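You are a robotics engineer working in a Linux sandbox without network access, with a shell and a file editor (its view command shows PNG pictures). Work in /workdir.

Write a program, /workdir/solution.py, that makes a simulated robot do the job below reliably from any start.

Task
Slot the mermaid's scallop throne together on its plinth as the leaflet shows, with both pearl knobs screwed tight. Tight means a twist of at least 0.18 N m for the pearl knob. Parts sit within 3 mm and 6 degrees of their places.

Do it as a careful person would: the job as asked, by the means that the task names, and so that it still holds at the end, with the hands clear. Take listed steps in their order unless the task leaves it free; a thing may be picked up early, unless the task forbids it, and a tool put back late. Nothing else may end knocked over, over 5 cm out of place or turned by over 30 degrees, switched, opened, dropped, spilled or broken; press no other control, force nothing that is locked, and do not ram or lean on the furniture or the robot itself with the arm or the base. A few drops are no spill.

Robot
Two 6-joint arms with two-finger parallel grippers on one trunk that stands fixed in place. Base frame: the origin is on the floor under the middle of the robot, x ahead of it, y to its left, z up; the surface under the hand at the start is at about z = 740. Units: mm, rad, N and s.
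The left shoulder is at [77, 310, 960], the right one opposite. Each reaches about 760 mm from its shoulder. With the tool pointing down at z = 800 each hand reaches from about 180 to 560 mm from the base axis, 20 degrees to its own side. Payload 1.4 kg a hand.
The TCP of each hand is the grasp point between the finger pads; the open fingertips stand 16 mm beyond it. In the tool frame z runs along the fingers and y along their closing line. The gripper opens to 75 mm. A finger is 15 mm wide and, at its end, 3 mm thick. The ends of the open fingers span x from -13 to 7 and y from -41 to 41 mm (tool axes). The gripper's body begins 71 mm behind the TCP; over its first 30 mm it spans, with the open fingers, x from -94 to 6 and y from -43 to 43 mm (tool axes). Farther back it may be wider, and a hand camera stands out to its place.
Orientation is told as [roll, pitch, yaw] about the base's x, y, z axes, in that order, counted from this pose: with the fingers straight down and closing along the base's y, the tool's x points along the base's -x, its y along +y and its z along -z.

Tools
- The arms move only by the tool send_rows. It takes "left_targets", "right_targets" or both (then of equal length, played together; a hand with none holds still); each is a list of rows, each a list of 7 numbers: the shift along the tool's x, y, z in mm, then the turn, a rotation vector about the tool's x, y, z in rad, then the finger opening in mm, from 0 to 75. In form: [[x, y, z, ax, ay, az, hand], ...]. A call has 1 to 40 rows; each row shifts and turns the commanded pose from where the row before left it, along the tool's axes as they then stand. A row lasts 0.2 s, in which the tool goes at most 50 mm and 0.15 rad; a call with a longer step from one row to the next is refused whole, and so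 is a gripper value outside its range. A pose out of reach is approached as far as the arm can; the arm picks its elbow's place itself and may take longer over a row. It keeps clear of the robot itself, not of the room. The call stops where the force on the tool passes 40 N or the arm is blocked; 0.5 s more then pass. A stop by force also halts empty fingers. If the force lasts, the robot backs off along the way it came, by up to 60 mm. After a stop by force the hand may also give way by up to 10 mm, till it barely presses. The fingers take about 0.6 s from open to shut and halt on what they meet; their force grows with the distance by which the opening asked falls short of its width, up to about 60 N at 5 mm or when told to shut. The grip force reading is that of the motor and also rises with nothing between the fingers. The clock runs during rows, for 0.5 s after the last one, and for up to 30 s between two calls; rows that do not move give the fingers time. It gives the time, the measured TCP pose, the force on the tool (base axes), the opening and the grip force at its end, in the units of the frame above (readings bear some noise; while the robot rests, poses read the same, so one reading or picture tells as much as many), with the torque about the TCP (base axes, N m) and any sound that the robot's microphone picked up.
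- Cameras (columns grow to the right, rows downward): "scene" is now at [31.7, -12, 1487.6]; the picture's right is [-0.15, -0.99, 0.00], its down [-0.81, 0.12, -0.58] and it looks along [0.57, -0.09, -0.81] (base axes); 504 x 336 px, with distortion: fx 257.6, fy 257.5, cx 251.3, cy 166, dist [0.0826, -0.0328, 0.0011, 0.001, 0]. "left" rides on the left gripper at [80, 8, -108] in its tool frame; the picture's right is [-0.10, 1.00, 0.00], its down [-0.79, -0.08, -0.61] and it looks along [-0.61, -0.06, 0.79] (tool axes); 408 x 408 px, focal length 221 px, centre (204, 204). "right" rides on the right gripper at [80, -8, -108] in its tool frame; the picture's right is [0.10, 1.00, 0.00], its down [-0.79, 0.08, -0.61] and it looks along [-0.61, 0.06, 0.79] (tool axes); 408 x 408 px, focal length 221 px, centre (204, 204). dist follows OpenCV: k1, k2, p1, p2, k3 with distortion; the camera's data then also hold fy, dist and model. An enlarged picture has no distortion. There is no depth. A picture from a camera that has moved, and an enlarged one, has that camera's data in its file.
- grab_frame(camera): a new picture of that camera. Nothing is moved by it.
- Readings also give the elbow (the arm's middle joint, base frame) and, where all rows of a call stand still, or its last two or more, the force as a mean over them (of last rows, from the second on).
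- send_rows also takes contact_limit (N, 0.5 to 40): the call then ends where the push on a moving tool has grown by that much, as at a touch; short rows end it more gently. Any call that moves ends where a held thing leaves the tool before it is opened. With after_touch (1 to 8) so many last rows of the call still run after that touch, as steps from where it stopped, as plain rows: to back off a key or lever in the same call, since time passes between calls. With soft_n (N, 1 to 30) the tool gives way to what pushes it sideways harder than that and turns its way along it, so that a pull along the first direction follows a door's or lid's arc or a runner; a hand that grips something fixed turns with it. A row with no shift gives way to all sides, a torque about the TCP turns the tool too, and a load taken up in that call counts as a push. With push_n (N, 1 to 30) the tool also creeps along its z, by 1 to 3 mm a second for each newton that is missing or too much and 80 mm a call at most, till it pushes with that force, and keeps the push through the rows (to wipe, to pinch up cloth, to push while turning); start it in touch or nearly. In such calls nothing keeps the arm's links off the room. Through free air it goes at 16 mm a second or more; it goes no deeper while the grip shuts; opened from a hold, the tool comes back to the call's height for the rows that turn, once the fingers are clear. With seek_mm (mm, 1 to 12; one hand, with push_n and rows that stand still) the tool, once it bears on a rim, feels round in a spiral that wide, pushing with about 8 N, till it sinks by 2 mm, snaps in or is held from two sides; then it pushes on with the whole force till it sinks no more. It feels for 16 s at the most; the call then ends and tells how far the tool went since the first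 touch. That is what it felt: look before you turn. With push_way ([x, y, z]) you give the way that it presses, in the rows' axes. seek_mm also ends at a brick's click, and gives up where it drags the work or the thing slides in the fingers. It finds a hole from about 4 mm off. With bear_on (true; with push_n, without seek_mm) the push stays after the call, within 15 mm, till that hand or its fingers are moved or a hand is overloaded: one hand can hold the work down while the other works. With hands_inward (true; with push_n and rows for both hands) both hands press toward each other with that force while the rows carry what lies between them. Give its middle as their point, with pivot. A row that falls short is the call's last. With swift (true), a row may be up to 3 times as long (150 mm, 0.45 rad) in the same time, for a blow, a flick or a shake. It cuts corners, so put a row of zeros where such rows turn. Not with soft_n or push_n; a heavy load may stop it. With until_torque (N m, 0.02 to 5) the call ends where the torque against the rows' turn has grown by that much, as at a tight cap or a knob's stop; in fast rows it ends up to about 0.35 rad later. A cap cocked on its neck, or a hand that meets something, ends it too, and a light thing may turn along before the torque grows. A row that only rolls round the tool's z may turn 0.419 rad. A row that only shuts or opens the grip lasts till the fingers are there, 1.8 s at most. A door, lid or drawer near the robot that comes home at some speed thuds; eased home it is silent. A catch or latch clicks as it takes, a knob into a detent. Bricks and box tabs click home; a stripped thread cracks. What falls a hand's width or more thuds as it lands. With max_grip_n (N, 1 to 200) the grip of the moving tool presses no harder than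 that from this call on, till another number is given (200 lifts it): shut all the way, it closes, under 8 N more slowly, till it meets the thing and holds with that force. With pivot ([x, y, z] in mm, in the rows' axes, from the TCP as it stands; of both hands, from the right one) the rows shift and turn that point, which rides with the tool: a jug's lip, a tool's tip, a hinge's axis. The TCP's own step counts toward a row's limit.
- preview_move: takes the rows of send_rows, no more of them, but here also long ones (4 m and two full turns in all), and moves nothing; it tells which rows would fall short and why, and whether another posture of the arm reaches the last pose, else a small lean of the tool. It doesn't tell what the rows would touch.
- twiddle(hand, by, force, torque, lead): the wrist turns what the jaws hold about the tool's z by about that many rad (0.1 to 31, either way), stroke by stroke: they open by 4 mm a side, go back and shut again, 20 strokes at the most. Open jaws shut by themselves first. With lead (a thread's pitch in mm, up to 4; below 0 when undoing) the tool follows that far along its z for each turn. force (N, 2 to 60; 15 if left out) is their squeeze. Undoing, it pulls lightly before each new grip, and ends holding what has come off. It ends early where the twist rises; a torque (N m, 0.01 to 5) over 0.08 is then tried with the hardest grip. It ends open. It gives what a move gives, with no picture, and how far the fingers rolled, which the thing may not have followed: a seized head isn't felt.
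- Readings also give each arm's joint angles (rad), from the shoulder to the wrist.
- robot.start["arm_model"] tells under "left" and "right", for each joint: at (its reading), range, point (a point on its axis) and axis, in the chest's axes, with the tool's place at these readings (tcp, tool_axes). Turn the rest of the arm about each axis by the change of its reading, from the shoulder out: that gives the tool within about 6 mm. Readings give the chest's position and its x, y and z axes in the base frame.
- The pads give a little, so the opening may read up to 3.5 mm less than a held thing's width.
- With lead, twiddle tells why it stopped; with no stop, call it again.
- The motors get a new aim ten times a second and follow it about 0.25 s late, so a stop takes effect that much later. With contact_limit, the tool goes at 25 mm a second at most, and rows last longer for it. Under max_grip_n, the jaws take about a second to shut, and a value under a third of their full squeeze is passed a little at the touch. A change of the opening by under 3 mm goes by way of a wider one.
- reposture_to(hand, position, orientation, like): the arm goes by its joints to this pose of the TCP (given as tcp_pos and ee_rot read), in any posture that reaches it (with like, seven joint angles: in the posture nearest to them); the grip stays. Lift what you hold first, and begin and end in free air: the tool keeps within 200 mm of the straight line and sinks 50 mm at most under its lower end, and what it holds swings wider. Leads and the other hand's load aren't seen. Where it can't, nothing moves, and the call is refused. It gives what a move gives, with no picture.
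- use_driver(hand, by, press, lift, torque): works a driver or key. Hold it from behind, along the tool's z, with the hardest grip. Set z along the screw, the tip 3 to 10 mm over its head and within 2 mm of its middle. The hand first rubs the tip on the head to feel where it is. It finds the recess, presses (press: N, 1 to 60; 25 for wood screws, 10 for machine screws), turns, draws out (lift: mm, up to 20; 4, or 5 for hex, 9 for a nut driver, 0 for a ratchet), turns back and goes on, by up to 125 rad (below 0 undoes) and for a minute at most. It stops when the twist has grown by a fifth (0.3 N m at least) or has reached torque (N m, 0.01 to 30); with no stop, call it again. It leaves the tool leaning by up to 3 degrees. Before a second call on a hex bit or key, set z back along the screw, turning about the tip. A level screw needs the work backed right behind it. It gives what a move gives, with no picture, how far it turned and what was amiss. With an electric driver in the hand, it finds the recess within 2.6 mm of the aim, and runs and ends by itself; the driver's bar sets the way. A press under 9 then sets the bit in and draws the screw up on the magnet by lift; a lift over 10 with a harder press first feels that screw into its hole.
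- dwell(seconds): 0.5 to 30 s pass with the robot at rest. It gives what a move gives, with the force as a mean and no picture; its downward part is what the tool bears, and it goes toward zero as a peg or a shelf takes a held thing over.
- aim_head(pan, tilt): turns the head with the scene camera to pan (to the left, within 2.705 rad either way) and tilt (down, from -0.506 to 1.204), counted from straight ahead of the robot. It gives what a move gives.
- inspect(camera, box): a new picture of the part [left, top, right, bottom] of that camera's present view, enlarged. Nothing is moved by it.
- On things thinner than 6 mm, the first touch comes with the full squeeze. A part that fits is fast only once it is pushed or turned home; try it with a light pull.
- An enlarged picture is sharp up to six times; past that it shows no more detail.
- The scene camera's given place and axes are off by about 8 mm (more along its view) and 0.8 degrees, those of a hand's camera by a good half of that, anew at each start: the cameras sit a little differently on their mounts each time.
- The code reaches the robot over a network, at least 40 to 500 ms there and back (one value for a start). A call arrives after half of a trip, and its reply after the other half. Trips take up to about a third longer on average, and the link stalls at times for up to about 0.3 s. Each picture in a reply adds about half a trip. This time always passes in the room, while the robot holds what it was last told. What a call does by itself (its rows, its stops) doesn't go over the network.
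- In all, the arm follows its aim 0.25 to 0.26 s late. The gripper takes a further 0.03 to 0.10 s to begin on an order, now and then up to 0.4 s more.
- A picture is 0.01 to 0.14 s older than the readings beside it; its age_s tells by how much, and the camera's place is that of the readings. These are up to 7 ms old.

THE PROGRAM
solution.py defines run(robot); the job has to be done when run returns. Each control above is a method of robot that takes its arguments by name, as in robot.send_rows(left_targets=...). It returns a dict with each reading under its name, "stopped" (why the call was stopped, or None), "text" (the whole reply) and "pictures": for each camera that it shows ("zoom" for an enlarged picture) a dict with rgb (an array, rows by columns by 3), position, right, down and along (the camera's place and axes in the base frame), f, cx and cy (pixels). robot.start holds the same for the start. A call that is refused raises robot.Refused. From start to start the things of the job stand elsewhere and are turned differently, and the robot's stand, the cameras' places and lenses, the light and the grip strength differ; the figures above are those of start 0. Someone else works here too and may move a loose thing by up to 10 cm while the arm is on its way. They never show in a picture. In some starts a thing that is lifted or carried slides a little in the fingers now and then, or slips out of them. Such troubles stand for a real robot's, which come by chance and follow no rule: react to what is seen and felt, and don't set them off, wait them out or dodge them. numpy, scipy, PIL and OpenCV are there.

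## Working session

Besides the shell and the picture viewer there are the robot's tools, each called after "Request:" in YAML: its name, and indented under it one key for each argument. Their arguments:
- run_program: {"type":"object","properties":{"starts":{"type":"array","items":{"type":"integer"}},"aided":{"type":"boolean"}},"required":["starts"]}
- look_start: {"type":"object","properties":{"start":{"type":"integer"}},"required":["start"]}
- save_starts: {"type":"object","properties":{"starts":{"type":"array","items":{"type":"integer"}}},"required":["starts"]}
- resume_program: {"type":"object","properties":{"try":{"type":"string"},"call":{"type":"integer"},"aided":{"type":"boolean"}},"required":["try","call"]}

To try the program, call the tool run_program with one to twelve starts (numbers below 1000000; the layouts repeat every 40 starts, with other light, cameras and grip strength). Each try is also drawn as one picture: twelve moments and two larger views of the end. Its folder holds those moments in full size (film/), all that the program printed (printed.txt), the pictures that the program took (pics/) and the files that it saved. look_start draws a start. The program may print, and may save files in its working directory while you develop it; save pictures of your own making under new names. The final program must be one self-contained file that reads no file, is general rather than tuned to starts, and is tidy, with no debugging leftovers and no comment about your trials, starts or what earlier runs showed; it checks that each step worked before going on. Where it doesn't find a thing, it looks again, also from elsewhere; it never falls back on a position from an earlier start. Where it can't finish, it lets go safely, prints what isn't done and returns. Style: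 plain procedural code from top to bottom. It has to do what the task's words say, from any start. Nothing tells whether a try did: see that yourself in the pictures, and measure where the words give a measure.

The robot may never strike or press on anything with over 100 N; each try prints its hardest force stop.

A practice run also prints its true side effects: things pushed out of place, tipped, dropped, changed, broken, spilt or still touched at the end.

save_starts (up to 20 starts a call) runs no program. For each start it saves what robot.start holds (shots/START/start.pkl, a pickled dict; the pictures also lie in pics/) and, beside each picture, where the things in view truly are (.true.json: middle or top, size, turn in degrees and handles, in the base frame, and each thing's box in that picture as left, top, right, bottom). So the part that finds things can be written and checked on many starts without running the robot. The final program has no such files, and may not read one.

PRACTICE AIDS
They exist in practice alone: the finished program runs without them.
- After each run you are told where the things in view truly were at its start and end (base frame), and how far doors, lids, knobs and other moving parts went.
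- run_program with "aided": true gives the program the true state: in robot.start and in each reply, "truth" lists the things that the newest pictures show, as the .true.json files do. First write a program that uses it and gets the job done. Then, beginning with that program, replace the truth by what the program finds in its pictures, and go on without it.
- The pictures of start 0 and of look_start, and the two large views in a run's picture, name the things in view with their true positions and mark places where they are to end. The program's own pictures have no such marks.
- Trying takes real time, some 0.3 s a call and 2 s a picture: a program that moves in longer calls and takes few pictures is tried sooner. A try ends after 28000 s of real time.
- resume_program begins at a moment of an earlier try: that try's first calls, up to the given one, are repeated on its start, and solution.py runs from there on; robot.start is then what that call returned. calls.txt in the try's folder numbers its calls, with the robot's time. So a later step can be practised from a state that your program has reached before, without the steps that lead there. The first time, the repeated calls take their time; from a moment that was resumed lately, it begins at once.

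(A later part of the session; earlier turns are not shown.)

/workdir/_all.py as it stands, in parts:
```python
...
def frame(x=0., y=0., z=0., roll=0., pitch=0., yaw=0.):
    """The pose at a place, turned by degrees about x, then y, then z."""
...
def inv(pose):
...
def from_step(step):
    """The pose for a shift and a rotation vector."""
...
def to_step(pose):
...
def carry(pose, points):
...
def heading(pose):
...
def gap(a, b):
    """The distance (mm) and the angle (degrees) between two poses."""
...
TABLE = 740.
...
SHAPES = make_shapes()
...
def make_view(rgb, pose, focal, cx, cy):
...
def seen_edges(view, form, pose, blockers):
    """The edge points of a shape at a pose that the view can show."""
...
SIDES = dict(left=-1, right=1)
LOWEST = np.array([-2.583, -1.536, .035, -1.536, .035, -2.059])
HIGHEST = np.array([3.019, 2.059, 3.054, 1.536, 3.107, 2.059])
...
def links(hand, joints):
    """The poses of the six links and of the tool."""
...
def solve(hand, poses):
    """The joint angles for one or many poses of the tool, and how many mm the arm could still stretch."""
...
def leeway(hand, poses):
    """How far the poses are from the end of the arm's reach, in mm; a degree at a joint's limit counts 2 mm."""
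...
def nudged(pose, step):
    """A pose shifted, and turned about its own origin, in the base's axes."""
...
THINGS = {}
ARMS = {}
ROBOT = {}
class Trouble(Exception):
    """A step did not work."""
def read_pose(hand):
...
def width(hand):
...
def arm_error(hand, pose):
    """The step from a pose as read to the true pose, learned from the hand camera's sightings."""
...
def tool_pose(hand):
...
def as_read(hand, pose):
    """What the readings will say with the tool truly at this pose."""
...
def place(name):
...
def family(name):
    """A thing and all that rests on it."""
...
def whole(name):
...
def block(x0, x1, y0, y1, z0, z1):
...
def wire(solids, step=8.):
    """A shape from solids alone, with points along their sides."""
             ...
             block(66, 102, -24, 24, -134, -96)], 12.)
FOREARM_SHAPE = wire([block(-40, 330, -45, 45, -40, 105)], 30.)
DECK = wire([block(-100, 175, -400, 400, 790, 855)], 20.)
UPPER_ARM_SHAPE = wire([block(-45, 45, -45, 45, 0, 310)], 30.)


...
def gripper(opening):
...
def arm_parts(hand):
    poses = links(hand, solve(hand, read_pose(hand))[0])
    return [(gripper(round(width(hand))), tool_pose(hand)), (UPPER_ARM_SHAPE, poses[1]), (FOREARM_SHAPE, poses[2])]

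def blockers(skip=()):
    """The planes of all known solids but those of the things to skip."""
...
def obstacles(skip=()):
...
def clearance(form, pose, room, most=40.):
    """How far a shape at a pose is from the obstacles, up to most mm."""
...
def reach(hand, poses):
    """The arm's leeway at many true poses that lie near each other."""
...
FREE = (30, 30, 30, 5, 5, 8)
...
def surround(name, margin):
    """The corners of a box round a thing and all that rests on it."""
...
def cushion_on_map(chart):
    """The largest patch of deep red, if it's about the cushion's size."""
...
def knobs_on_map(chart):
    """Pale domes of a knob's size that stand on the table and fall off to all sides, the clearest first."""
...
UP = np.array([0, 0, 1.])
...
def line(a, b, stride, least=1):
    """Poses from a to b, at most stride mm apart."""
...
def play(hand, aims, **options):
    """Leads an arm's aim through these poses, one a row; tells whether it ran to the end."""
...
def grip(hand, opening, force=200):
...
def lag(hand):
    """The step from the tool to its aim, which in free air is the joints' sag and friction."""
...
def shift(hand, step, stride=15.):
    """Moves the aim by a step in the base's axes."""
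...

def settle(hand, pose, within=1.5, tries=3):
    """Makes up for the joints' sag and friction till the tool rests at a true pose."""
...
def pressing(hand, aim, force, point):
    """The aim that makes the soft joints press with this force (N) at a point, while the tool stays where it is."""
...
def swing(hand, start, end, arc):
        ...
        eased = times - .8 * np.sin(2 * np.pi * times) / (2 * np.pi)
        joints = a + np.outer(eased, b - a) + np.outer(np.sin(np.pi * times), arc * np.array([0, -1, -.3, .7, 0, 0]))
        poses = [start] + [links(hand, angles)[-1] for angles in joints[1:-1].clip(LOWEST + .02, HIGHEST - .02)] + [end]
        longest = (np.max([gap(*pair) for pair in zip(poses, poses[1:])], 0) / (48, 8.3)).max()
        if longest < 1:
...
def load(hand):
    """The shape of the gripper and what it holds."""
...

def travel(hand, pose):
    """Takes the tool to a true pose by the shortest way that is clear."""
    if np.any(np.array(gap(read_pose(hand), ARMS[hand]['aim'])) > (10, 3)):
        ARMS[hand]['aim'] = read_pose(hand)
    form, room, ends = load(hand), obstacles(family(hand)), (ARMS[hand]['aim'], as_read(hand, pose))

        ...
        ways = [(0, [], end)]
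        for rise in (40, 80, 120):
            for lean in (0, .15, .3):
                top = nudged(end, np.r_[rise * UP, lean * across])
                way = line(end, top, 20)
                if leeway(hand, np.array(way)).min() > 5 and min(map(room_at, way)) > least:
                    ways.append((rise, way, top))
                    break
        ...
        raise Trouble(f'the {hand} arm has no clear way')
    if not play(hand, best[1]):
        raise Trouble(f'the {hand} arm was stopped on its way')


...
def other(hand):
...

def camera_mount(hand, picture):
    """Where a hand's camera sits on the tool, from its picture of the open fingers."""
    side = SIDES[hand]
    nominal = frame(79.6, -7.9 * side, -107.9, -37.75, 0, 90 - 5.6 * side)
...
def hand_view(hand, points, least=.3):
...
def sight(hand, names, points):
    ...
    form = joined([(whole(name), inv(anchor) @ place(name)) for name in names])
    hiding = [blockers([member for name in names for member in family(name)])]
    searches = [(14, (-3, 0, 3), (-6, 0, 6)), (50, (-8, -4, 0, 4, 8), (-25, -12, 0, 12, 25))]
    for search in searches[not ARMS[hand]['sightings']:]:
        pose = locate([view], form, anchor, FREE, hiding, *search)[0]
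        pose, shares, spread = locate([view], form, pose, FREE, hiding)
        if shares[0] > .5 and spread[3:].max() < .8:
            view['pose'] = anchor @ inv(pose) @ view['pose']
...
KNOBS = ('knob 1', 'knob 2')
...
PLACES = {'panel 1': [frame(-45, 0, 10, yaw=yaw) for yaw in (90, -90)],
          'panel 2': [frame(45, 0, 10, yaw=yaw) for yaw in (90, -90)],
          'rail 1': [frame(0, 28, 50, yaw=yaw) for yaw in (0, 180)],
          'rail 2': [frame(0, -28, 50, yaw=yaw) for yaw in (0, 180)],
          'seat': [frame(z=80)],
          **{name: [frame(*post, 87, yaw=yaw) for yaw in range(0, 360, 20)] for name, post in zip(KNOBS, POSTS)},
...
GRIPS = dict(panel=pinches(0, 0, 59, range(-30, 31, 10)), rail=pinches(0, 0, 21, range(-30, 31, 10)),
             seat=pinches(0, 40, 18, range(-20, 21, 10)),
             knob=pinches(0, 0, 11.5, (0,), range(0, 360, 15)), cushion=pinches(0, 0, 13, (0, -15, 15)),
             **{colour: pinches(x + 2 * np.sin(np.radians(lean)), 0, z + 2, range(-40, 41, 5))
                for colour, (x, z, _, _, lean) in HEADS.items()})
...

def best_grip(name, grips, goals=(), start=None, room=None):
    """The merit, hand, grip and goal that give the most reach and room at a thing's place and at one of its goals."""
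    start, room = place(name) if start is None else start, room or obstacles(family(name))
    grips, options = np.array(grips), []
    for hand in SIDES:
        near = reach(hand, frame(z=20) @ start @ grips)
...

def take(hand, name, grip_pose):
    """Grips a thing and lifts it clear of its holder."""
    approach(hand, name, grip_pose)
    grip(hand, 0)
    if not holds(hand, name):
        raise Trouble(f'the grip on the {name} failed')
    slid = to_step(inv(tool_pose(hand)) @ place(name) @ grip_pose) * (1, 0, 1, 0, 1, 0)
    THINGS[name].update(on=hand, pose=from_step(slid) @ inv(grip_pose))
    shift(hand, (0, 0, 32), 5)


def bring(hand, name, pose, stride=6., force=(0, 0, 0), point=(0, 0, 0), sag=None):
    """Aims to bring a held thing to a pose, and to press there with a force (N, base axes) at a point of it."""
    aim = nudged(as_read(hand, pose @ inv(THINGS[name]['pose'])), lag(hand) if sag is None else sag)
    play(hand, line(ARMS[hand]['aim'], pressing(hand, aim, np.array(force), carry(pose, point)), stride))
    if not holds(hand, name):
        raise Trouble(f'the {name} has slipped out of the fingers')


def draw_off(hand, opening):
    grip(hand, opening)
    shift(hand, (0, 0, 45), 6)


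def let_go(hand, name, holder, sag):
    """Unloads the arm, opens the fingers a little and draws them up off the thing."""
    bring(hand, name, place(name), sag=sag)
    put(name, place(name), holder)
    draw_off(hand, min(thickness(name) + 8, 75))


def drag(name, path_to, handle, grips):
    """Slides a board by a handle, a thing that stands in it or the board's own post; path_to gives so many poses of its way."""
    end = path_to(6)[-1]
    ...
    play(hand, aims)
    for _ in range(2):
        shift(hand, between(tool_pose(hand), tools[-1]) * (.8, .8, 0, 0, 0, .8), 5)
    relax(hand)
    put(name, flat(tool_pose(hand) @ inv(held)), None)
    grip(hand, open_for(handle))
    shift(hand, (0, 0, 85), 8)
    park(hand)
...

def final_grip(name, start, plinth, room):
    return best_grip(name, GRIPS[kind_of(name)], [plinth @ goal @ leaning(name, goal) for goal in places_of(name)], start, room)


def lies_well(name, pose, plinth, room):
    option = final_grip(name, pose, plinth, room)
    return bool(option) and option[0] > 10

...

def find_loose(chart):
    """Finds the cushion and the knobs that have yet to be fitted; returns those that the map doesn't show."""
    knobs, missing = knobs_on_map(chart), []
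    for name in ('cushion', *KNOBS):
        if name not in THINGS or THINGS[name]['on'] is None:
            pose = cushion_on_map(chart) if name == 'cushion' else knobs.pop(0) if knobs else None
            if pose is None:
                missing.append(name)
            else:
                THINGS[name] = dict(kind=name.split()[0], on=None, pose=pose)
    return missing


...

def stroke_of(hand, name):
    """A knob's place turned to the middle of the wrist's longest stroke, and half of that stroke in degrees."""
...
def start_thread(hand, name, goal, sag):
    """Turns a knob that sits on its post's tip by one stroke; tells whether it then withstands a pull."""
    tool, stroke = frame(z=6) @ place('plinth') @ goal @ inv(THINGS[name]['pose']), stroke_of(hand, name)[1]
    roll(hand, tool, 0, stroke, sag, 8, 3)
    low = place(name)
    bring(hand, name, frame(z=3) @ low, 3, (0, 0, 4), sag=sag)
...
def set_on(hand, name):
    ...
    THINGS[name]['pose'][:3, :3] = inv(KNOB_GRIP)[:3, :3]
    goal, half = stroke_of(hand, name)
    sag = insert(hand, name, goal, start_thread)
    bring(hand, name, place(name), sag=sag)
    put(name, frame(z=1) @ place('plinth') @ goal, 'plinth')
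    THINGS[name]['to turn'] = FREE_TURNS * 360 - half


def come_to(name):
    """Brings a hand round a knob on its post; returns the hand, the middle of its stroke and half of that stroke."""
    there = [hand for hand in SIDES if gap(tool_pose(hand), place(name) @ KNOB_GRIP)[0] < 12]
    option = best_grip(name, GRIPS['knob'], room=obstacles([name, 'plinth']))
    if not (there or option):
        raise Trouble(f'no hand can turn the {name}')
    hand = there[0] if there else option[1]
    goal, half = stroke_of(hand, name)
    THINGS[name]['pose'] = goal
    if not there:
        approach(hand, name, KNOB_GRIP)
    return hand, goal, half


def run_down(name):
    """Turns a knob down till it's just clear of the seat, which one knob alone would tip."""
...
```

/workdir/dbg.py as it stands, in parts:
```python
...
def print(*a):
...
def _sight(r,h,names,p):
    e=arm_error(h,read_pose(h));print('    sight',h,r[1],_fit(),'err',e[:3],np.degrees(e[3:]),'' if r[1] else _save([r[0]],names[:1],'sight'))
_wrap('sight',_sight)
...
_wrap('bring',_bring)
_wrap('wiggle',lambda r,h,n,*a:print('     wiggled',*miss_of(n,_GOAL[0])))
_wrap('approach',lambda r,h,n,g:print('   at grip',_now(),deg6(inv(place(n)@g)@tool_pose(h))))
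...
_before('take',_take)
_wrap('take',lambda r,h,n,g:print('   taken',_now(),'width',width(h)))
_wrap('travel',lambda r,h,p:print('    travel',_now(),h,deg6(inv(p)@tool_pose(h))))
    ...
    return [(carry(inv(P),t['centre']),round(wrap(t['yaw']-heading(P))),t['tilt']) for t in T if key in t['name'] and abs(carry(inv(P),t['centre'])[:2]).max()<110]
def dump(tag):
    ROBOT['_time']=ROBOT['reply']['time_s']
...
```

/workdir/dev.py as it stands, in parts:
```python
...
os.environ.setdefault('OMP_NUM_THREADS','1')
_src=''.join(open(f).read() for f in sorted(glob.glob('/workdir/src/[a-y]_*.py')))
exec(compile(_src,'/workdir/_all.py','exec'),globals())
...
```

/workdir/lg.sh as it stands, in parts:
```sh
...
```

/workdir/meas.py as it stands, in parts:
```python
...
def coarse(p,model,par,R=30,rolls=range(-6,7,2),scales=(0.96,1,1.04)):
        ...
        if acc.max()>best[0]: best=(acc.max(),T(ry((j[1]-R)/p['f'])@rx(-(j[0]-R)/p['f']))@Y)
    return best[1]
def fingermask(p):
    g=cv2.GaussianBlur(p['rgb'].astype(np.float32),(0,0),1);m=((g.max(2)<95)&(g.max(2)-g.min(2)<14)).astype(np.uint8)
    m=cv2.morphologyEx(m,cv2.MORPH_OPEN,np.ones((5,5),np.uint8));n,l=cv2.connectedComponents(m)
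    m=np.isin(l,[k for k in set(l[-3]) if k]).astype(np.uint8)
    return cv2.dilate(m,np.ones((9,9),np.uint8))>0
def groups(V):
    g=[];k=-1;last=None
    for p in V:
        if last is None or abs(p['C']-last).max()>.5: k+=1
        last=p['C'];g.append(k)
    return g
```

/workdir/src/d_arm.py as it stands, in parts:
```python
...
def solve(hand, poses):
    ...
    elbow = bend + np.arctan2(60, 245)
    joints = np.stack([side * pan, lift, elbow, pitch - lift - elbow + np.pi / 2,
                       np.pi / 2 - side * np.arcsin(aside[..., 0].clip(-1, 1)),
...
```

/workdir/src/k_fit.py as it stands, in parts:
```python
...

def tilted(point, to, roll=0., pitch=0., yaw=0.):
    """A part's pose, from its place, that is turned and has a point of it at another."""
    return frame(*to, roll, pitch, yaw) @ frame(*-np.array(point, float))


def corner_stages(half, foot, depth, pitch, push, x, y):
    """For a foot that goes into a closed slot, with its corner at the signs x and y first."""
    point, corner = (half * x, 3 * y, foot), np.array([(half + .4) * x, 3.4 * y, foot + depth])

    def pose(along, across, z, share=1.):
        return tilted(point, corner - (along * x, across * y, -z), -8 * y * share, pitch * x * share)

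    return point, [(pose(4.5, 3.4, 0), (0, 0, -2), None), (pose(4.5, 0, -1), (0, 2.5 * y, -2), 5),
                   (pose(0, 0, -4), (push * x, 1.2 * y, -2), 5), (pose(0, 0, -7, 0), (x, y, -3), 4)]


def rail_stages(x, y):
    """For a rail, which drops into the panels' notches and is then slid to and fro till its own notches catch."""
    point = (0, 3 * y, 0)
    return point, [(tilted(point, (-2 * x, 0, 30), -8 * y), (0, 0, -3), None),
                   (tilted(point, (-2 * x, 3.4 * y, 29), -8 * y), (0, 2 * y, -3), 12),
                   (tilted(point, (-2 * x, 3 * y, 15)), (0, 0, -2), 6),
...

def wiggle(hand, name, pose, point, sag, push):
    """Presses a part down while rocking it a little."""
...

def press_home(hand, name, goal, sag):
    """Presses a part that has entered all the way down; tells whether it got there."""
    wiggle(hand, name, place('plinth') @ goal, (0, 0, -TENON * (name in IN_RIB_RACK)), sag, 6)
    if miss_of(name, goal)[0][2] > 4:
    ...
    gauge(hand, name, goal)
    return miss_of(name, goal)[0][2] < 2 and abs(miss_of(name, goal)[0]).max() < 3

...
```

View /workdir/v/a.png

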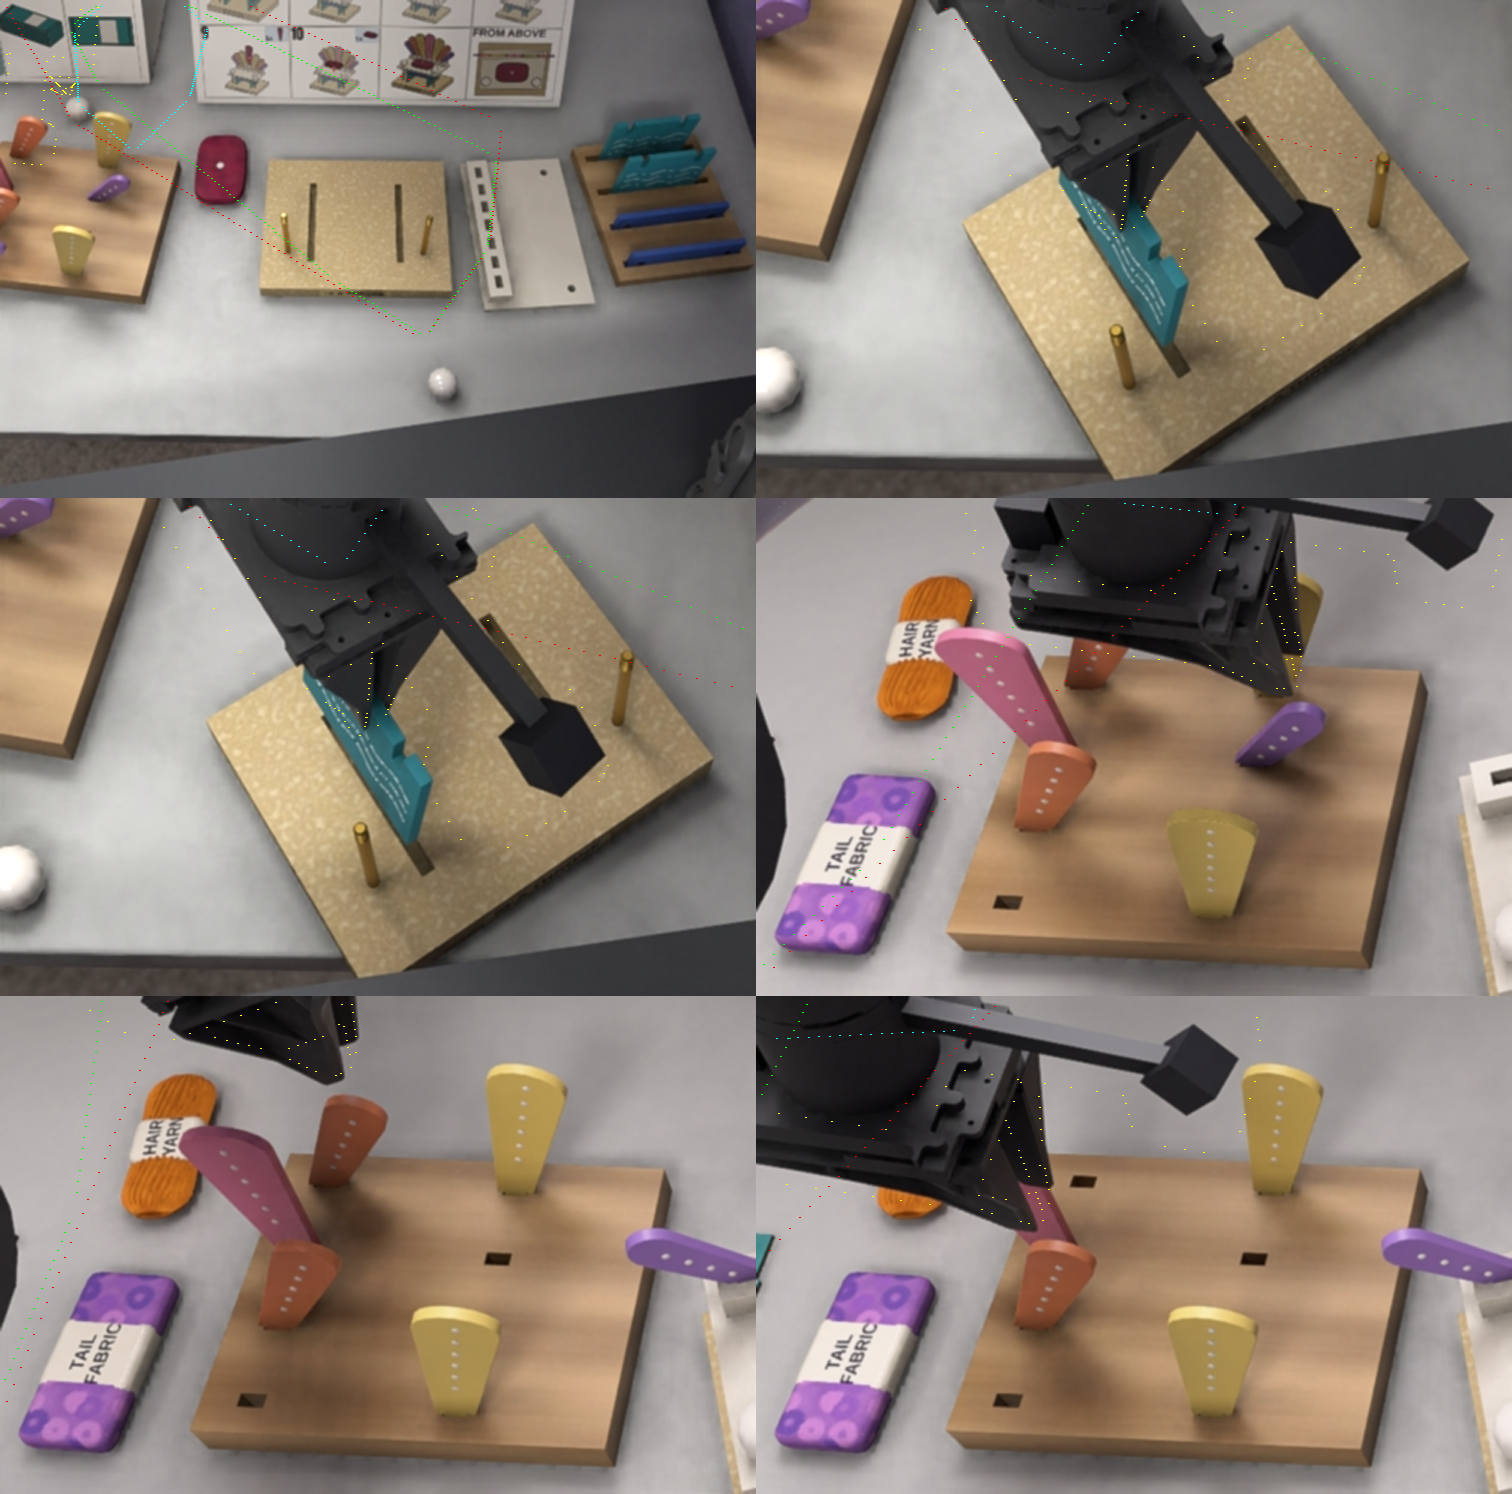

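```bash
cd /workdir; cat > m26.py <<'E'
from m25 import *
ims=[]
def parts(hand):
    P=links(hand,solve(hand,read_pose(hand))[0])
    A=wire([block(-35,70,-36,36,-35,90)],2.)
    B=wire([block(40,275,-26,26,35,88)],2.)
    C=wire([block(-30,105,-32,32,-28,28)],2.)
    D=wire([block(-30,30,-30,30,0,290)],2.)
    return [(A,P[2]),(B,P[2]),(C,P[3]),(D,P[1])]
for s in sorted(glob.glob('shots/*/start.pkl'))[:18:3]:
    st=pickle.load(open(s,'rb'));ROBOT['reply']=st;p=st['pictures']['scene']
    K=np.array([[p['f'],0,p['cx']],[0,p['f'],p['cy']],[0,0,1]])
    rgb=cv2.undistort(p['rgb'],K,np.array(p['dist'])) if 'dist' in p else p['rgb']
    v=make_view(rgb,pose_of(p),p['f'],p['cx'],p['cy'])
    ims.append(draw(v,[(seen_edges(v,f,P,[]),P) for h in SIDES for f,P in parts(h)],1.55))
show(ims,cols=2)
E
python3 m26.py | head
```

```text
(no output)
```

View /workdir/v/a.png

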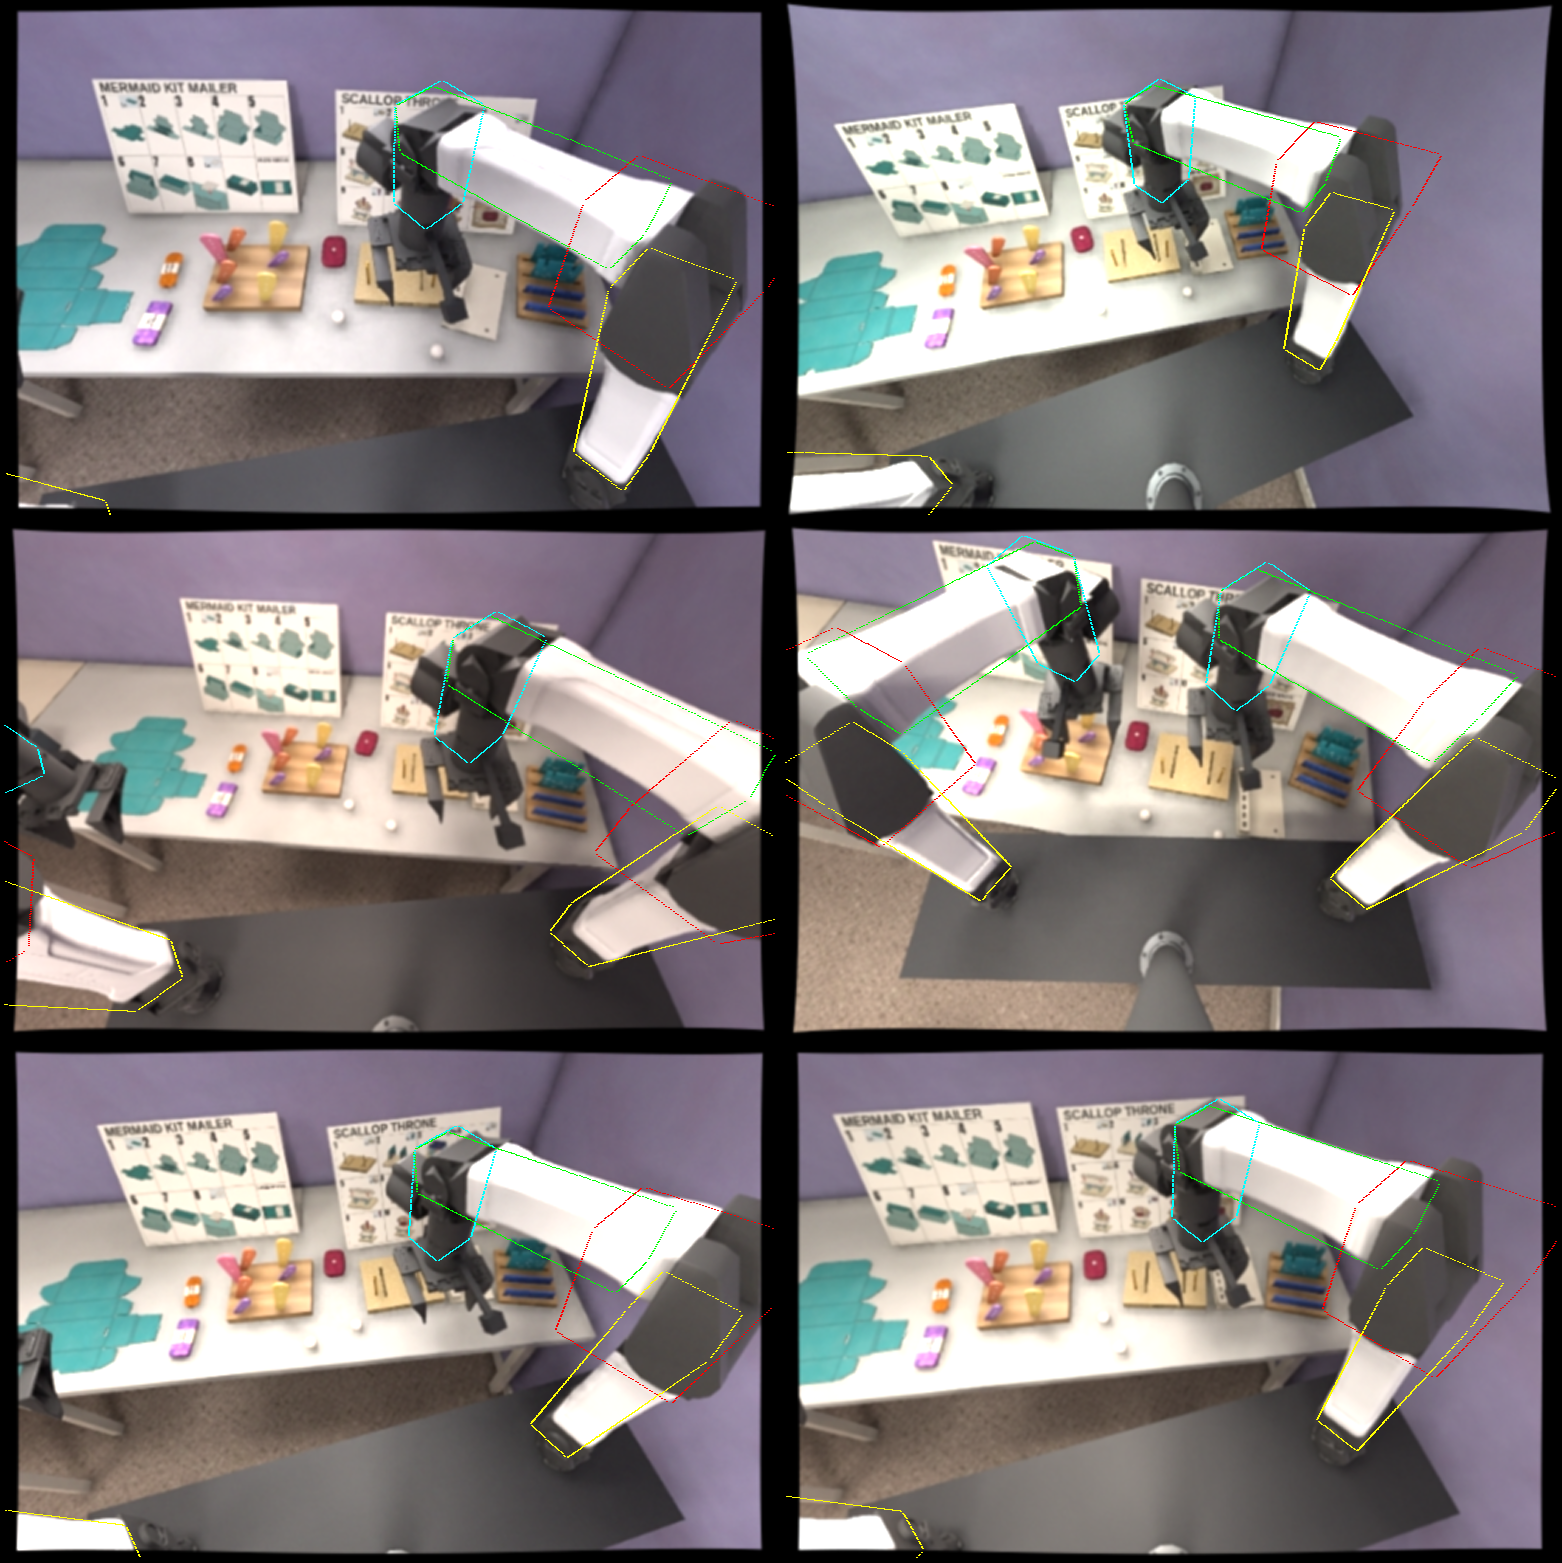

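```bash
cd /workdir; cat > ed.py <<'E'
def sub(f,a,b):
    p='/workdir/'+(f if f.endswith('.py') else 'src/'+f+'.py');s=open(p).read()
    assert s.count(a)==1,(f,a[:60],s.count(a))
    open(p,'w').write(s.replace(a,b))
def redef(f,name,text):
    p='/workdir/src/'+f+'.py';s=open(p).read();i=s.index(f'def {name}(');j=s.find('\n\n\n',i)
    open(p,'w').write(s[:i]+text.strip('\n')+(s[j:] if j>0 else '\n'))
E
python3 - <<'E'
from ed import *
sub('e_world','''FOREARM_SHAPE = wire([block(-40, 330, -45, 45, -40, 105)], 30.)
DECK = wire([block(-100, 175, -400, 400, 790, 855)], 20.)
UPPER_ARM_SHAPE = wire([block(-45, 45, -45, 45, 0, 310)], 30.)
''','''LIMBS = [wire(solids, 30.) for solids in ([block(-35, 35, -35, 35, 0, 300)],
                                          [block(-35, 70, -34, 34, -30, 85), block(40, 275, -27, 27, 33, 90)],
                                          [block(-30, 105, -32, 32, -28, 65)])]
DECK = wire([block(-100, 175, -400, 400, 790, 855)], 20.)
''')
sub('e_world',"(UPPER_ARM_SHAPE, poses[1]), (FOREARM_SHAPE, poses[2])]","*zip(LIMBS, poses[1:])]")
sub('h_sight','''    hiding = [blockers([member for name in names for member in family(name)])]
    searches''','''    hiding = [blockers([member for name in names for member in family(name)])]
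    firm = dict(form, edges=form['edges'][form['edges'][:, 2] < FIRM_UP_TO.get(names[0], np.inf)])
    searches''')
sub('h_sight','''        pose, shares, spread = locate([view], form, pose, FREE, hiding)
''','''        for _ in range(2):
            pose, shares, spread = locate([view], firm, pose, FREE, hiding)
''')
sub('h_sight','''

def camera_mount(''','''FIRM_UP_TO = {'rib rack': 35}  # higher up, the ribs lean this way and that in their holes


def camera_mount(''')
sub('g_motion','''        joints = a + np.outer(eased, b - a) + np.outer(np.sin(np.pi * times), arc * np.array([0, -1, -.3, .7, 0, 0]))
        poses = [start] + [links(hand, angles)[-1] for angles in joints[1:-1].clip(LOWEST + .02, HIGHEST - .02)] + [end]
''','''        direct = a + np.outer(eased, b - a)
        joints = direct + np.outer(np.sin(np.pi * times), arc * np.array([0, -1, -.3, .7, 0, 0]))
        joints = joints.clip(np.minimum(direct, LOWEST + .15), np.maximum(direct, HIGHEST - .15))
        poses = [start] + [links(hand, angles)[-1] for angles in joints[1:-1]] + [end]
''')
sub('g_motion','''def settle(''','''def rise(hand, height, stride=6.):
    """Raises the tool straight up, as far as the arm reaches."""
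    aim = ARMS[hand]['aim']
    way = line(aim, frame(z=height) @ aim, stride)
    play(hand, way[:max(1, np.append(leeway(hand, np.array(way)) > 2, False).argmin())])


def settle(''')
sub('g_motion','''def travel(hand, pose):
    """Takes the tool to a true pose by the shortest way that is clear."""
    if np.any(np.array(gap(read_pose(hand), ARMS[hand]['aim'])) > (10, 3)):
        ARMS[hand]['aim'] = read_pose(hand)
''','''def route(hand, pose):
    """The aims of the shortest clear way to a true pose."""
''')
sub('g_motion','''    if not play(hand, best[1]):
        raise Trouble(f'the {hand} arm was stopped on its way')
''','''    return best[1]


def travel(hand, pose):
    """Takes the tool to a true pose; where a joint comes to its end, it finds a new way from there."""
    for _ in range(3):
        if np.any(np.array(gap(read_pose(hand), ARMS[hand]['aim'])) > (12, 3)):
            ARMS[hand]['aim'] = read_pose(hand)
        if play(hand, route(hand, pose)):
            return
        if ROBOT['reply']['stopped']:
            break
    raise Trouble(f'the {hand} arm was stopped on its way')
''')
sub('g_motion',"for rise in (40, 80, 120):","for height in (40, 80, 120):")
sub('g_motion',"np.r_[rise * UP, lean * across]","np.r_[height * UP, lean * across]")
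sub('g_motion',"ways.append((rise, way, top))","ways.append((height, way, top))")
redef('j_handle','take','''
def take(hand, name, grip_pose):
    """Grips a thing and lifts it clear of its holder."""
    approach(hand, name, grip_pose)
    holder, sag = THINGS[name]['on'], lag(hand)
    grip(hand, 0)
    if not holds(hand, name):
        raise Trouble(f'the grip on the {name} failed')
    slid = to_step(inv(tool_pose(hand)) @ place(name) @ grip_pose) * (1, 0, 1, 0, 1, 0)
    THINGS[name].update(on=hand, pose=from_step(slid) @ inv(grip_pose))
    if holder:
        draw_out(hand, name, holder, sag)
    else:
        lift(hand, 32, 5)


def draw_out(hand, name, rack, sag):
    """Sets a gripped part upright in its rack and draws it out; a part that jams would take the rack along."""
    upright, held = frame(*place(name)[:3, 3], yaw=heading(place(rack))), inv(tool_pose(hand)) @ place(rack)
    for _ in range(3):
        bring(hand, name, upright, sag=sag)
        wiggle(hand, name, upright, (0, 0, 0), sag, 3, rise=36)
        if place(name)[2, 3] > upright[2, 3] + 27:
            return
        view, hiding = hand_view(hand, surround(rack, 10)), [blockers(family(rack))]
        stayed, followed = (locate([view], whole(rack), pose, (2, 2, 2, 3, 3, 3), hiding, 5)[1][0]
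                            for pose in (place(rack), tool_pose(hand) @ held))
        if followed < stayed + .05:
            return
    bring(hand, name, upright, sag=sag)
    let_go(hand, name, rack, sag)
    raise Trouble(f'the {name} sticks in the {rack}')
''')
sub('g_motion','def rise(hand','def lift(hand')
s=open('src/k_fit.py').read()
i=s.index('def wiggle(');j=s.index('def press_home(');s=s[:i]+s[j:]
i=s.index('def tilted(');j=s.index('def corner_stages(');s=s[:i]+s[j:]
open('src/k_fit.py','w').write(s)
sub('j_handle','''def draw_off(hand, opening):
    grip(hand, opening)
    shift(hand, (0, 0, 45), 6)
''','''def tilted(point, to, roll=0., pitch=0., yaw=0.):
    """A part's pose, from its place, that is turned and has a point of it at another."""
    return frame(*to, roll, pitch, yaw) @ frame(*-np.array(point, float))


def wiggle(hand, name, pose, point, sag, rounds, push=0., rise=0.):
    """Rocks a part a little about a point, while pressing it down or drawing it up."""
    aims, count = [], 6 * rounds
    for k, angle in enumerate(np.arange(count + 1) * np.pi / 3):
        size = min(1, (count - k) / 3)
        rocked = pose @ tilted(point, point, size * np.sin(angle), size * np.cos(angle), .8 * size * np.sin(angle / 2))
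        aim = nudged(as_read(hand, frame(z=rise * k / count) @ rocked @ inv(THINGS[name]['pose'])), sag)
        aim = pressing(hand, aim, -push * min(1, (k + 2) / 6) * UP, carry(pose, point))
        aims += line((aims or [ARMS[hand]['aim']])[-1], aim, 10)
    play(hand, aims)


def draw_off(hand, opening):
    grip(hand, opening)
    lift(hand, 45)
''')
sub('j_handle',"shift(hand, (0, 0, 85), 8)","lift(hand, 85, 8)")
sub('k_fit',"IN_RIB_RACK)), sag, 6)","IN_RIB_RACK)), sag, 2, push=6)")
sub('k_fit',"    return miss_of(name, goal)[0][2] < 2 and abs(miss_of(name, goal)[0]).max() < 3","    x, y, z = miss_of(name, goal)[0]\n    return max(abs(x), abs(y)) < 3 and -7 < z < 2.5")
# knobs
redef('m_knob','stroke_of','''
def stroke_of(hand, name, plinth, room):
    """Half of the wrist's longest stroke round a knob's place, in degrees, and that place turned to its middle."""
    goals = [PLACES[name][0] @ frame(yaw=-turn) for turn in range(0, 360, 10)]
    tools = plinth @ np.array(goals) @ KNOB_GRIP
    fine = [spare > 16 and clearance(gripper(40), tool, room, 3.) >= 3
            for tool, spare in zip(frame(z=5) @ tools, reach(hand, frame(z=20) @ tools))]
    runs = [(fine[first:] + fine + [False]).index(False) for first in range(len(goals))]
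    half = 5 * (max(runs) - 1)
    return half, goals[np.argmax(runs)] @ frame(yaw=-half)
''')
sub('m_knob','''    tool, stroke = frame(z=6) @ place('plinth') @ goal @ inv(THINGS[name]['pose']), stroke_of(hand, name)[1]
    roll(hand, tool, 0, stroke, sag, 8, 3)
''','''    roll(hand, frame(z=6) @ place('plinth') @ goal @ inv(THINGS[name]['pose']), 0, THINGS[name]['stroke'], sag, 8, 3)
''')
sub('m_knob','''    goal, half = stroke_of(hand, name)
    sag = insert''','''    THINGS[name]['stroke'], goal = stroke_of(hand, name, place('plinth'), obstacles([name]))
    sag = insert''')
sub('m_knob',"FREE_TURNS * 360 - half","FREE_TURNS * 360 - THINGS[name]['stroke']")
redef('m_knob','come_to','''
def come_to(name):
    """Brings the handier hand round a knob on its post; returns it, the middle of its stroke and half of that stroke."""
    strokes = {hand: stroke_of(hand, name, place('plinth'), obstacles([name])) for hand in SIDES}
    there = {hand: gap(tool_pose(hand), place(name) @ KNOB_GRIP)[0] < 12 for hand in SIDES}
    hand = max(SIDES, key=lambda side: strokes[side][0] + 15 * there[side])
    half, THINGS[name]['pose'] = strokes[hand]
    if half < 20:
        raise Trouble(f'no hand can turn the {name}')
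    if not there[hand]:
        if there[other(hand)]:
            draw_off(other(hand), 42)
        approach(hand, name, KNOB_GRIP)
    return hand, THINGS[name]['pose'], half
''')
sub('i_plan',"def best_grip(name, grips, goals=(), start=None, room=None):","def best_grip(name, grips, goals=(), start=None, room=None, hands=SIDES):")
sub('i_plan',"    grips, options = np.array(grips), []\n    for hand in SIDES:","    grips, options = np.array(grips), []\n    for hand in hands:")
redef('j_handle','final_grip','''
def final_grip(name, start, plinth, room):
    """The best grip for taking a part from start to its place; a knob needs a wrist with room to turn there."""
    hands = [hand for hand in SIDES if name not in KNOBS or stroke_of(hand, name, plinth, room)[0] >= 40]
    goals = [plinth @ goal @ leaning(name, goal) for goal in places_of(name)]
    return best_grip(name, GRIPS[kind_of(name)], goals, start, room, hands)
''')
redef('l_start','find_loose','''
def find_loose(chart):
    """Finds the cushion and the knobs that have yet to be fitted; returns those that the map doesn't show."""
    knobs = [name for name in KNOBS if name not in THINGS or THINGS[name]['on'] is None]
    found = dict(zip(knobs, sorted(knobs_on_map(chart)[:len(knobs)], key=lambda pose: -pose[1, 3])))
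    loose = knobs + ['cushion'] * ('cushion' not in THINGS or THINGS['cushion']['on'] is None)
    found['cushion'] = cushion_on_map(chart)
    for name in loose:
        if found.get(name) is not None:
            THINGS[name] = dict(kind=name.split()[0], on=None, pose=found[name])
    return [name for name in loose if found.get(name) is None]
''')
sub('dbg.py',"_wrap('take',lambda r,h,n,g:print('   taken',_now(),'width',width(h)))","_wrap('take',lambda r,h,n,g:print('   taken',_now(),'width',width(h),'lag',lag(h)[:3],'z',round(place(n)[2,3]-TABLE,1)))\n_wrap('come_to',lambda r,n:print('   come_to',r[0],r[2]))")
sub('dbg.py',"_wrap('wiggle',lambda r,h,n,*a:print('     wiggled',*miss_of(n,_GOAL[0])))","_wrap('wiggle',lambda r,h,n,p,*a,**k:print('     wiggled',deg6(inv(p)@place(n))))")
sub('dbg.py',"    e=arm_error(h,read_pose(h));print('    sight'","    if not r[1] and len(names)==1 and names[0]!='plinth': snap('sight',r[0],h,names)\n    e=arm_error(h,read_pose(h));print('    sight'")
sub('dbg.py',"def dump(tag):","def snap(tag,*x):\n    x=[{k:v for k,v in a.items() if isinstance(k,str)} if isinstance(a,dict) else a for a in x]\n    _pk.dump((THINGS,ARMS,{k:v for k,v in ROBOT.items() if k!='controls'},{k:v for k,v in SHAPES.items() if k.startswith(('clutter','wall','leaflet'))},x),open(f'snap_{tag}{_CALLS[0]}.pkl','wb'))\ndef dump(tag):")
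E
grep -n "rise" src/*.py | grep -v "frame(z=rise)" | cut -c1-150 | head -30
cat > m27.py <<'E'
from m16 import *
for run,state,name in (('031_start10','09','knob 2'),('031_start0','07','knob 1'),('031_start0','09','knob 2'),('031_start2','07','knob 1'),('031_start2','09','knob 2')):
    world(f'runs/{run}/state_{state}.pkl');t=time.time()
    print(run,name,[stroke_of(h,name,place('plinth'),obstacles([name]))[0] for h in SIDES],final_grip(name,place(name),place('plinth'),obstacles([name]))[:2],time.time()-t)
E
python3 m27.py 2>&1 | tail
```

```text
src/c_vision.py:23:    rise = (eye - points) @ planes[:, :3].T
src/c_vision.py:24:    cross = -height / np.where(abs(rise) < 1e-9, 1e-9, rise)
src/c_vision.py:25:    enter = np.maximum.reduceat(np.where(rise < 0, cross, 0), starts, 1)
src/c_vision.py:26:    leave = np.minimum.reduceat(np.where(rise >= 0, cross, 1), starts, 1)
src/d_arm.py:36:    out, rise = np.hypot(x, y) - 20 - 74 * np.cos(pitch), z + 74 * np.sin(pitch)
src/d_arm.py:37:    span = np.hypot(out, rise)
src/d_arm.py:39:    lift = np.arctan2(out, rise) - np.arctan2(FOREARM * np.sin(bend), UPPER_ARM + FOREARM * np.cos(bend))
src/f_survey.py:183:    rise, slope_x, slope_y = np.linalg.lstsq(np.array(rows), misses, rcond=None)[0]
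src/f_survey.py:184:    correction = frame(430, 0, TABLE) @ from_step(np.r_[0, 0, -rise, -slope_y, slope_x, 0]) @ frame(-430, 0, -TABLE)
src/j_handle.py:13:    rise = np.vstack(form_of(name)['solids'])[:, 2].max() - grip_pose[2, 3] + 42
src/j_handle.py:25:    glide(hand, frame(z=rise - 22) @ pose)
src/j_handle.py:26:    settle(hand, frame(z=rise - 26) @ pose, 2.5, 2)
src/j_handle.py:57:        wiggle(hand, name, upright, (0, 0, 0), sag, 3, rise=36)
src/j_handle.py:83:def wiggle(hand, name, pose, point, sag, rounds, push=0., rise=0.):
src/j_handle.py:89:        aim = nudged(as_read(hand, frame(z=rise * k / count) @ rocked @ inv(THINGS[name]['pose'])), sag)
src/k_fit.py:45:    point, rise = (0, POSTS[0][1], 0), POST_TOP - 80
src/k_fit.py:46:    return point, [(tilted(point, (0, point[1] - 3, rise), 8), (0, 0, -2), None),
src/k_fit.py:47:                   (tilted(point, (0, point[1], rise - 1), 8), (.8 * x, 2.5, -2), 5),
src/k_fit.py:48:                   (tilted(point, (0, point[1], rise - 3), 6), (-.8 * x, 2, -2), 5),
src/k_fit.py:49:                   (tilted(point, (0, point[1], rise - 8)), (0, .5, -2), 4)]
src/k_fit.py:54:    point, rise = (0, 0, 0), POST_TOP - 87
src/k_fit.py:55:    return point, [(tilted(point, (-4 * x, 0, rise + .5), 0, -10 * x), (0, 0, -2), None),
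src/k_fit.py:56:                   (tilted(point, (x, 0, rise - 1), 0, -10 * x), (2 * x, 0, -2), 9),
src/k_fit.py:57:                   (tilted(point, (0, 0, rise - 4)), (.5 * x, 0, -3), 3.5)]
src/k_fit.py:107:        for rise in (5, 3.5):
src/n_job.py:9:    for rise in (22, 9):
src/n_job.py:12:    for rise in (5, 3.5):
Traceback (most recent call last):
  File "/workdir/m27.py", line 4, in <module>
    print(run,name,[stroke_of(h,name,place('plinth'),obstacles([name]))[0] for h in SIDES],final_grip(name,place(name),place('plinth'),obstacles([name]))[:2],time.time()-t)
                                                                                           ~~~~~~~~~~~~~~~~~~~~~~~~~~~~~~~~~~~~~~~~~~~~~~~~~~~~~~~~~~~~~~^^^^
TypeError: 'NoneType' object is not subscriptable
```

```bash
cd /workdir; sed -i 's/    lift = np.arctan2(out, rise)/    upper = np.arctan2(out, rise)/; s/side \* pan, lift, elbow, pitch - lift - elbow/side * pan, upper, elbow, pitch - upper - elbow/' src/d_arm.py
cat > m27.py <<'E'
from m16 import *
for run,state,name in (('031_start10','09','knob 2'),('031_start0','07','knob 1'),('031_start0','09','knob 2'),('031_start2','07','knob 1'),('031_start2','09','knob 2')):
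    world(f'runs/{run}/state_{state}.pkl');t=time.time()
    print(run,name,place(name)[:2,3],[stroke_of(h,name,place('plinth'),obstacles([name]))[0] for h in SIDES],(final_grip(name,place(name),place('plinth'),obstacles([name])) or [0,0])[:2],time.time()-t)
    room=obstacles([name])
    for h in SIDES:
        tools=place('plinth')@np.array([PLACES[name][0] @ frame(yaw=-turn) for turn in range(0, 360, 20)])@KNOB_GRIP
        print('   ',h,reach(h,frame(z=20)@tools).round().astype(int))
    print('    room',np.array([clearance(gripper(40),t,room,9.) for t in frame(z=5)@tools]).round().astype(int))
E
python3 m27.py 2>&1 | tail -22;  sh lg.sh 31 10 1 900 | grep -v "spot \|remeasure\|in_hand\|gauged\|sight.*True\|wiggled\|at grip\|taken\|^STEP" | cut -c1-190 | head -36
```

```text
031_start10 knob 2 [280.5  260.73] [20, 115] [0, 0] 0.09072327613830566
    left [  -7   -7    6   18   32   32   -9  -52  -95 -109  -65  -22   20   34   21    9   -8   -7]
    right [  46    5  -39  -84 -117  -71  -26   17   58   75   73   72   71   70   71   72   74   76]
    room [8 8 8 8 8 8 8 8 8 8 8 8 8 8 8 8 8 8]
031_start0 knob 1 [ 314.26 -147.2 ] [110, 40] (np.float64(26.629165608059147), 'right') 0.34693241119384766
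    left [  61   63   66   64   23  -19  -63 -108  -95  -50   -6   35   68   65   62   60   59   59]
    right [  -1  -43  -87 -117  -73  -30   13   38   31   25   18   13   12   14   20   27   33   39]
    room [8 8 8 8 8 8 8 8 8 8 8 8 8 8 8 8 8 8]
031_start0 knob 2 [ 278.73 -339.09] [15, 110] (np.float64(26.864442270290873), 'right') 0.5359022617340088
    left [ -11   -7    8   22   35   -4  -46  -90 -114  -71  -28   14   30   15    3   -7  -13  -15]
    right [  36   -6  -49  -93 -110  -65  -21   21   56   52   49   46   44   44   45   47   51   55]
    room [8 8 8 8 8 8 8 8 8 8 8 8 8 8 8 8 8 8]
031_start2 knob 1 [ 342.17 -302.67] [110, 110] (np.float64(31.978149986192136), 'right') 0.7588880062103271
    left [  24   22   25   32   40   46   43    2  -41  -84 -120  -75  -32   10   51   45   39   30]
    right [  55   58   22  -20  -64 -109  -95  -50   -7   35   57   53   50   47   46   46   48   51]
    room [9 9 9 9 9 9 9 9 9 9 9 9 9 9 9 9 9 9]
031_start2 knob 2 [ 318.65 -399.73] [-5, 45] (np.float64(33.830567368139484), 'right') 0.15993142127990723
    left [-101 -102  -98  -90  -78  -63  -48  -35  -52  -95 -110  -67  -31  -44  -58  -73  -86  -96]
    right [  27   34   40   13  -29  -72 -117  -87  -44   -1   40   36   29   23   17   14   16   21]
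    room [9 9 9 9 9 9 9 9 9 9 9 9 9 9 9 9 9 9]
== state setup [35s #13] real 66
PLAN [314. -24.] -59.99999999999999 [0. 0.] -99.29872035156949
TAKE [35s #13] knob 1 left tilt 0 reach [102.1]
TAKE [78s #28] knob 2 left tilt 0 reach [113.7]
DRAG [106s #42] plinth from [393.2 -94.2] -89 to [314. -24.] -60
 dragged [138s #58] [308.2 -30.4] -66 o3
== state 01 [138s #58] real 222
== state 02 [138s #58] real 222
TAKE [138s #58] panel 1 right tilt 0 reach [69.9]
PLACED [188s #86] panel 1 [0.4 0.1 0.6] [-0.1 -0.6 0. ] 
== state 03 [188s #86] real 313
TAKE [188s #86] panel 2 right tilt 0 reach [66.]
PLACED [242s #115] panel 2 [-1. 0.3 0.7] [0.2 0.5 -0.5] 
== state 04 [242s #115] real 418
TAKE [242s #115] rail 1 right tilt 0 reach [73.2]
PLACED [449s #222] rail 1 [0.6 -0.2 0.5] [-0.5 -0.7 -0. ] 
== state 05 [449s #222] real 792
TAKE [449s #222] rail 2 right tilt 0 reach [71.]
PLACED [588s #298] rail 2 [0.4 0.1 0.4] [-0.1 -0.6 -0.2] 
== state 06 [588s #298] real 1018
TAKE [588s #298] seat right tilt 10 reach [88.9]
 sight right False share [0] err [0.9 -5. -4.9] [-1.3 1.5 -1. ] o32
 sight right False share [0] err [1.5 -6. -5.2] [-1.3 1.1 -1.1] o34
PLACED [632s #326] seat [0.6 0.6 0.1] [-0.1 -0.1 0.2] 
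== state 07 [632s #326] real 1093
TAKE [632s #326] knob 1 left tilt 0 reach [84.8]
== state 08 [675s #351] real 1158
== state 09 [778s #391] real 1282
TAKE [778s #391] knob 2 left tilt 0 reach [66.6]
Trouble: the left wrist has no room to turn the knob 2
LOOK [792s #399]
== state trouble399 [792s #399] real 1297
Trouble: the left wrist has no room to turn the knob 2
LOOK [802s #407]
== state trouble407 [802s #407] real 1314
Trouble: the left wrist has no room to turn the knob 2
```

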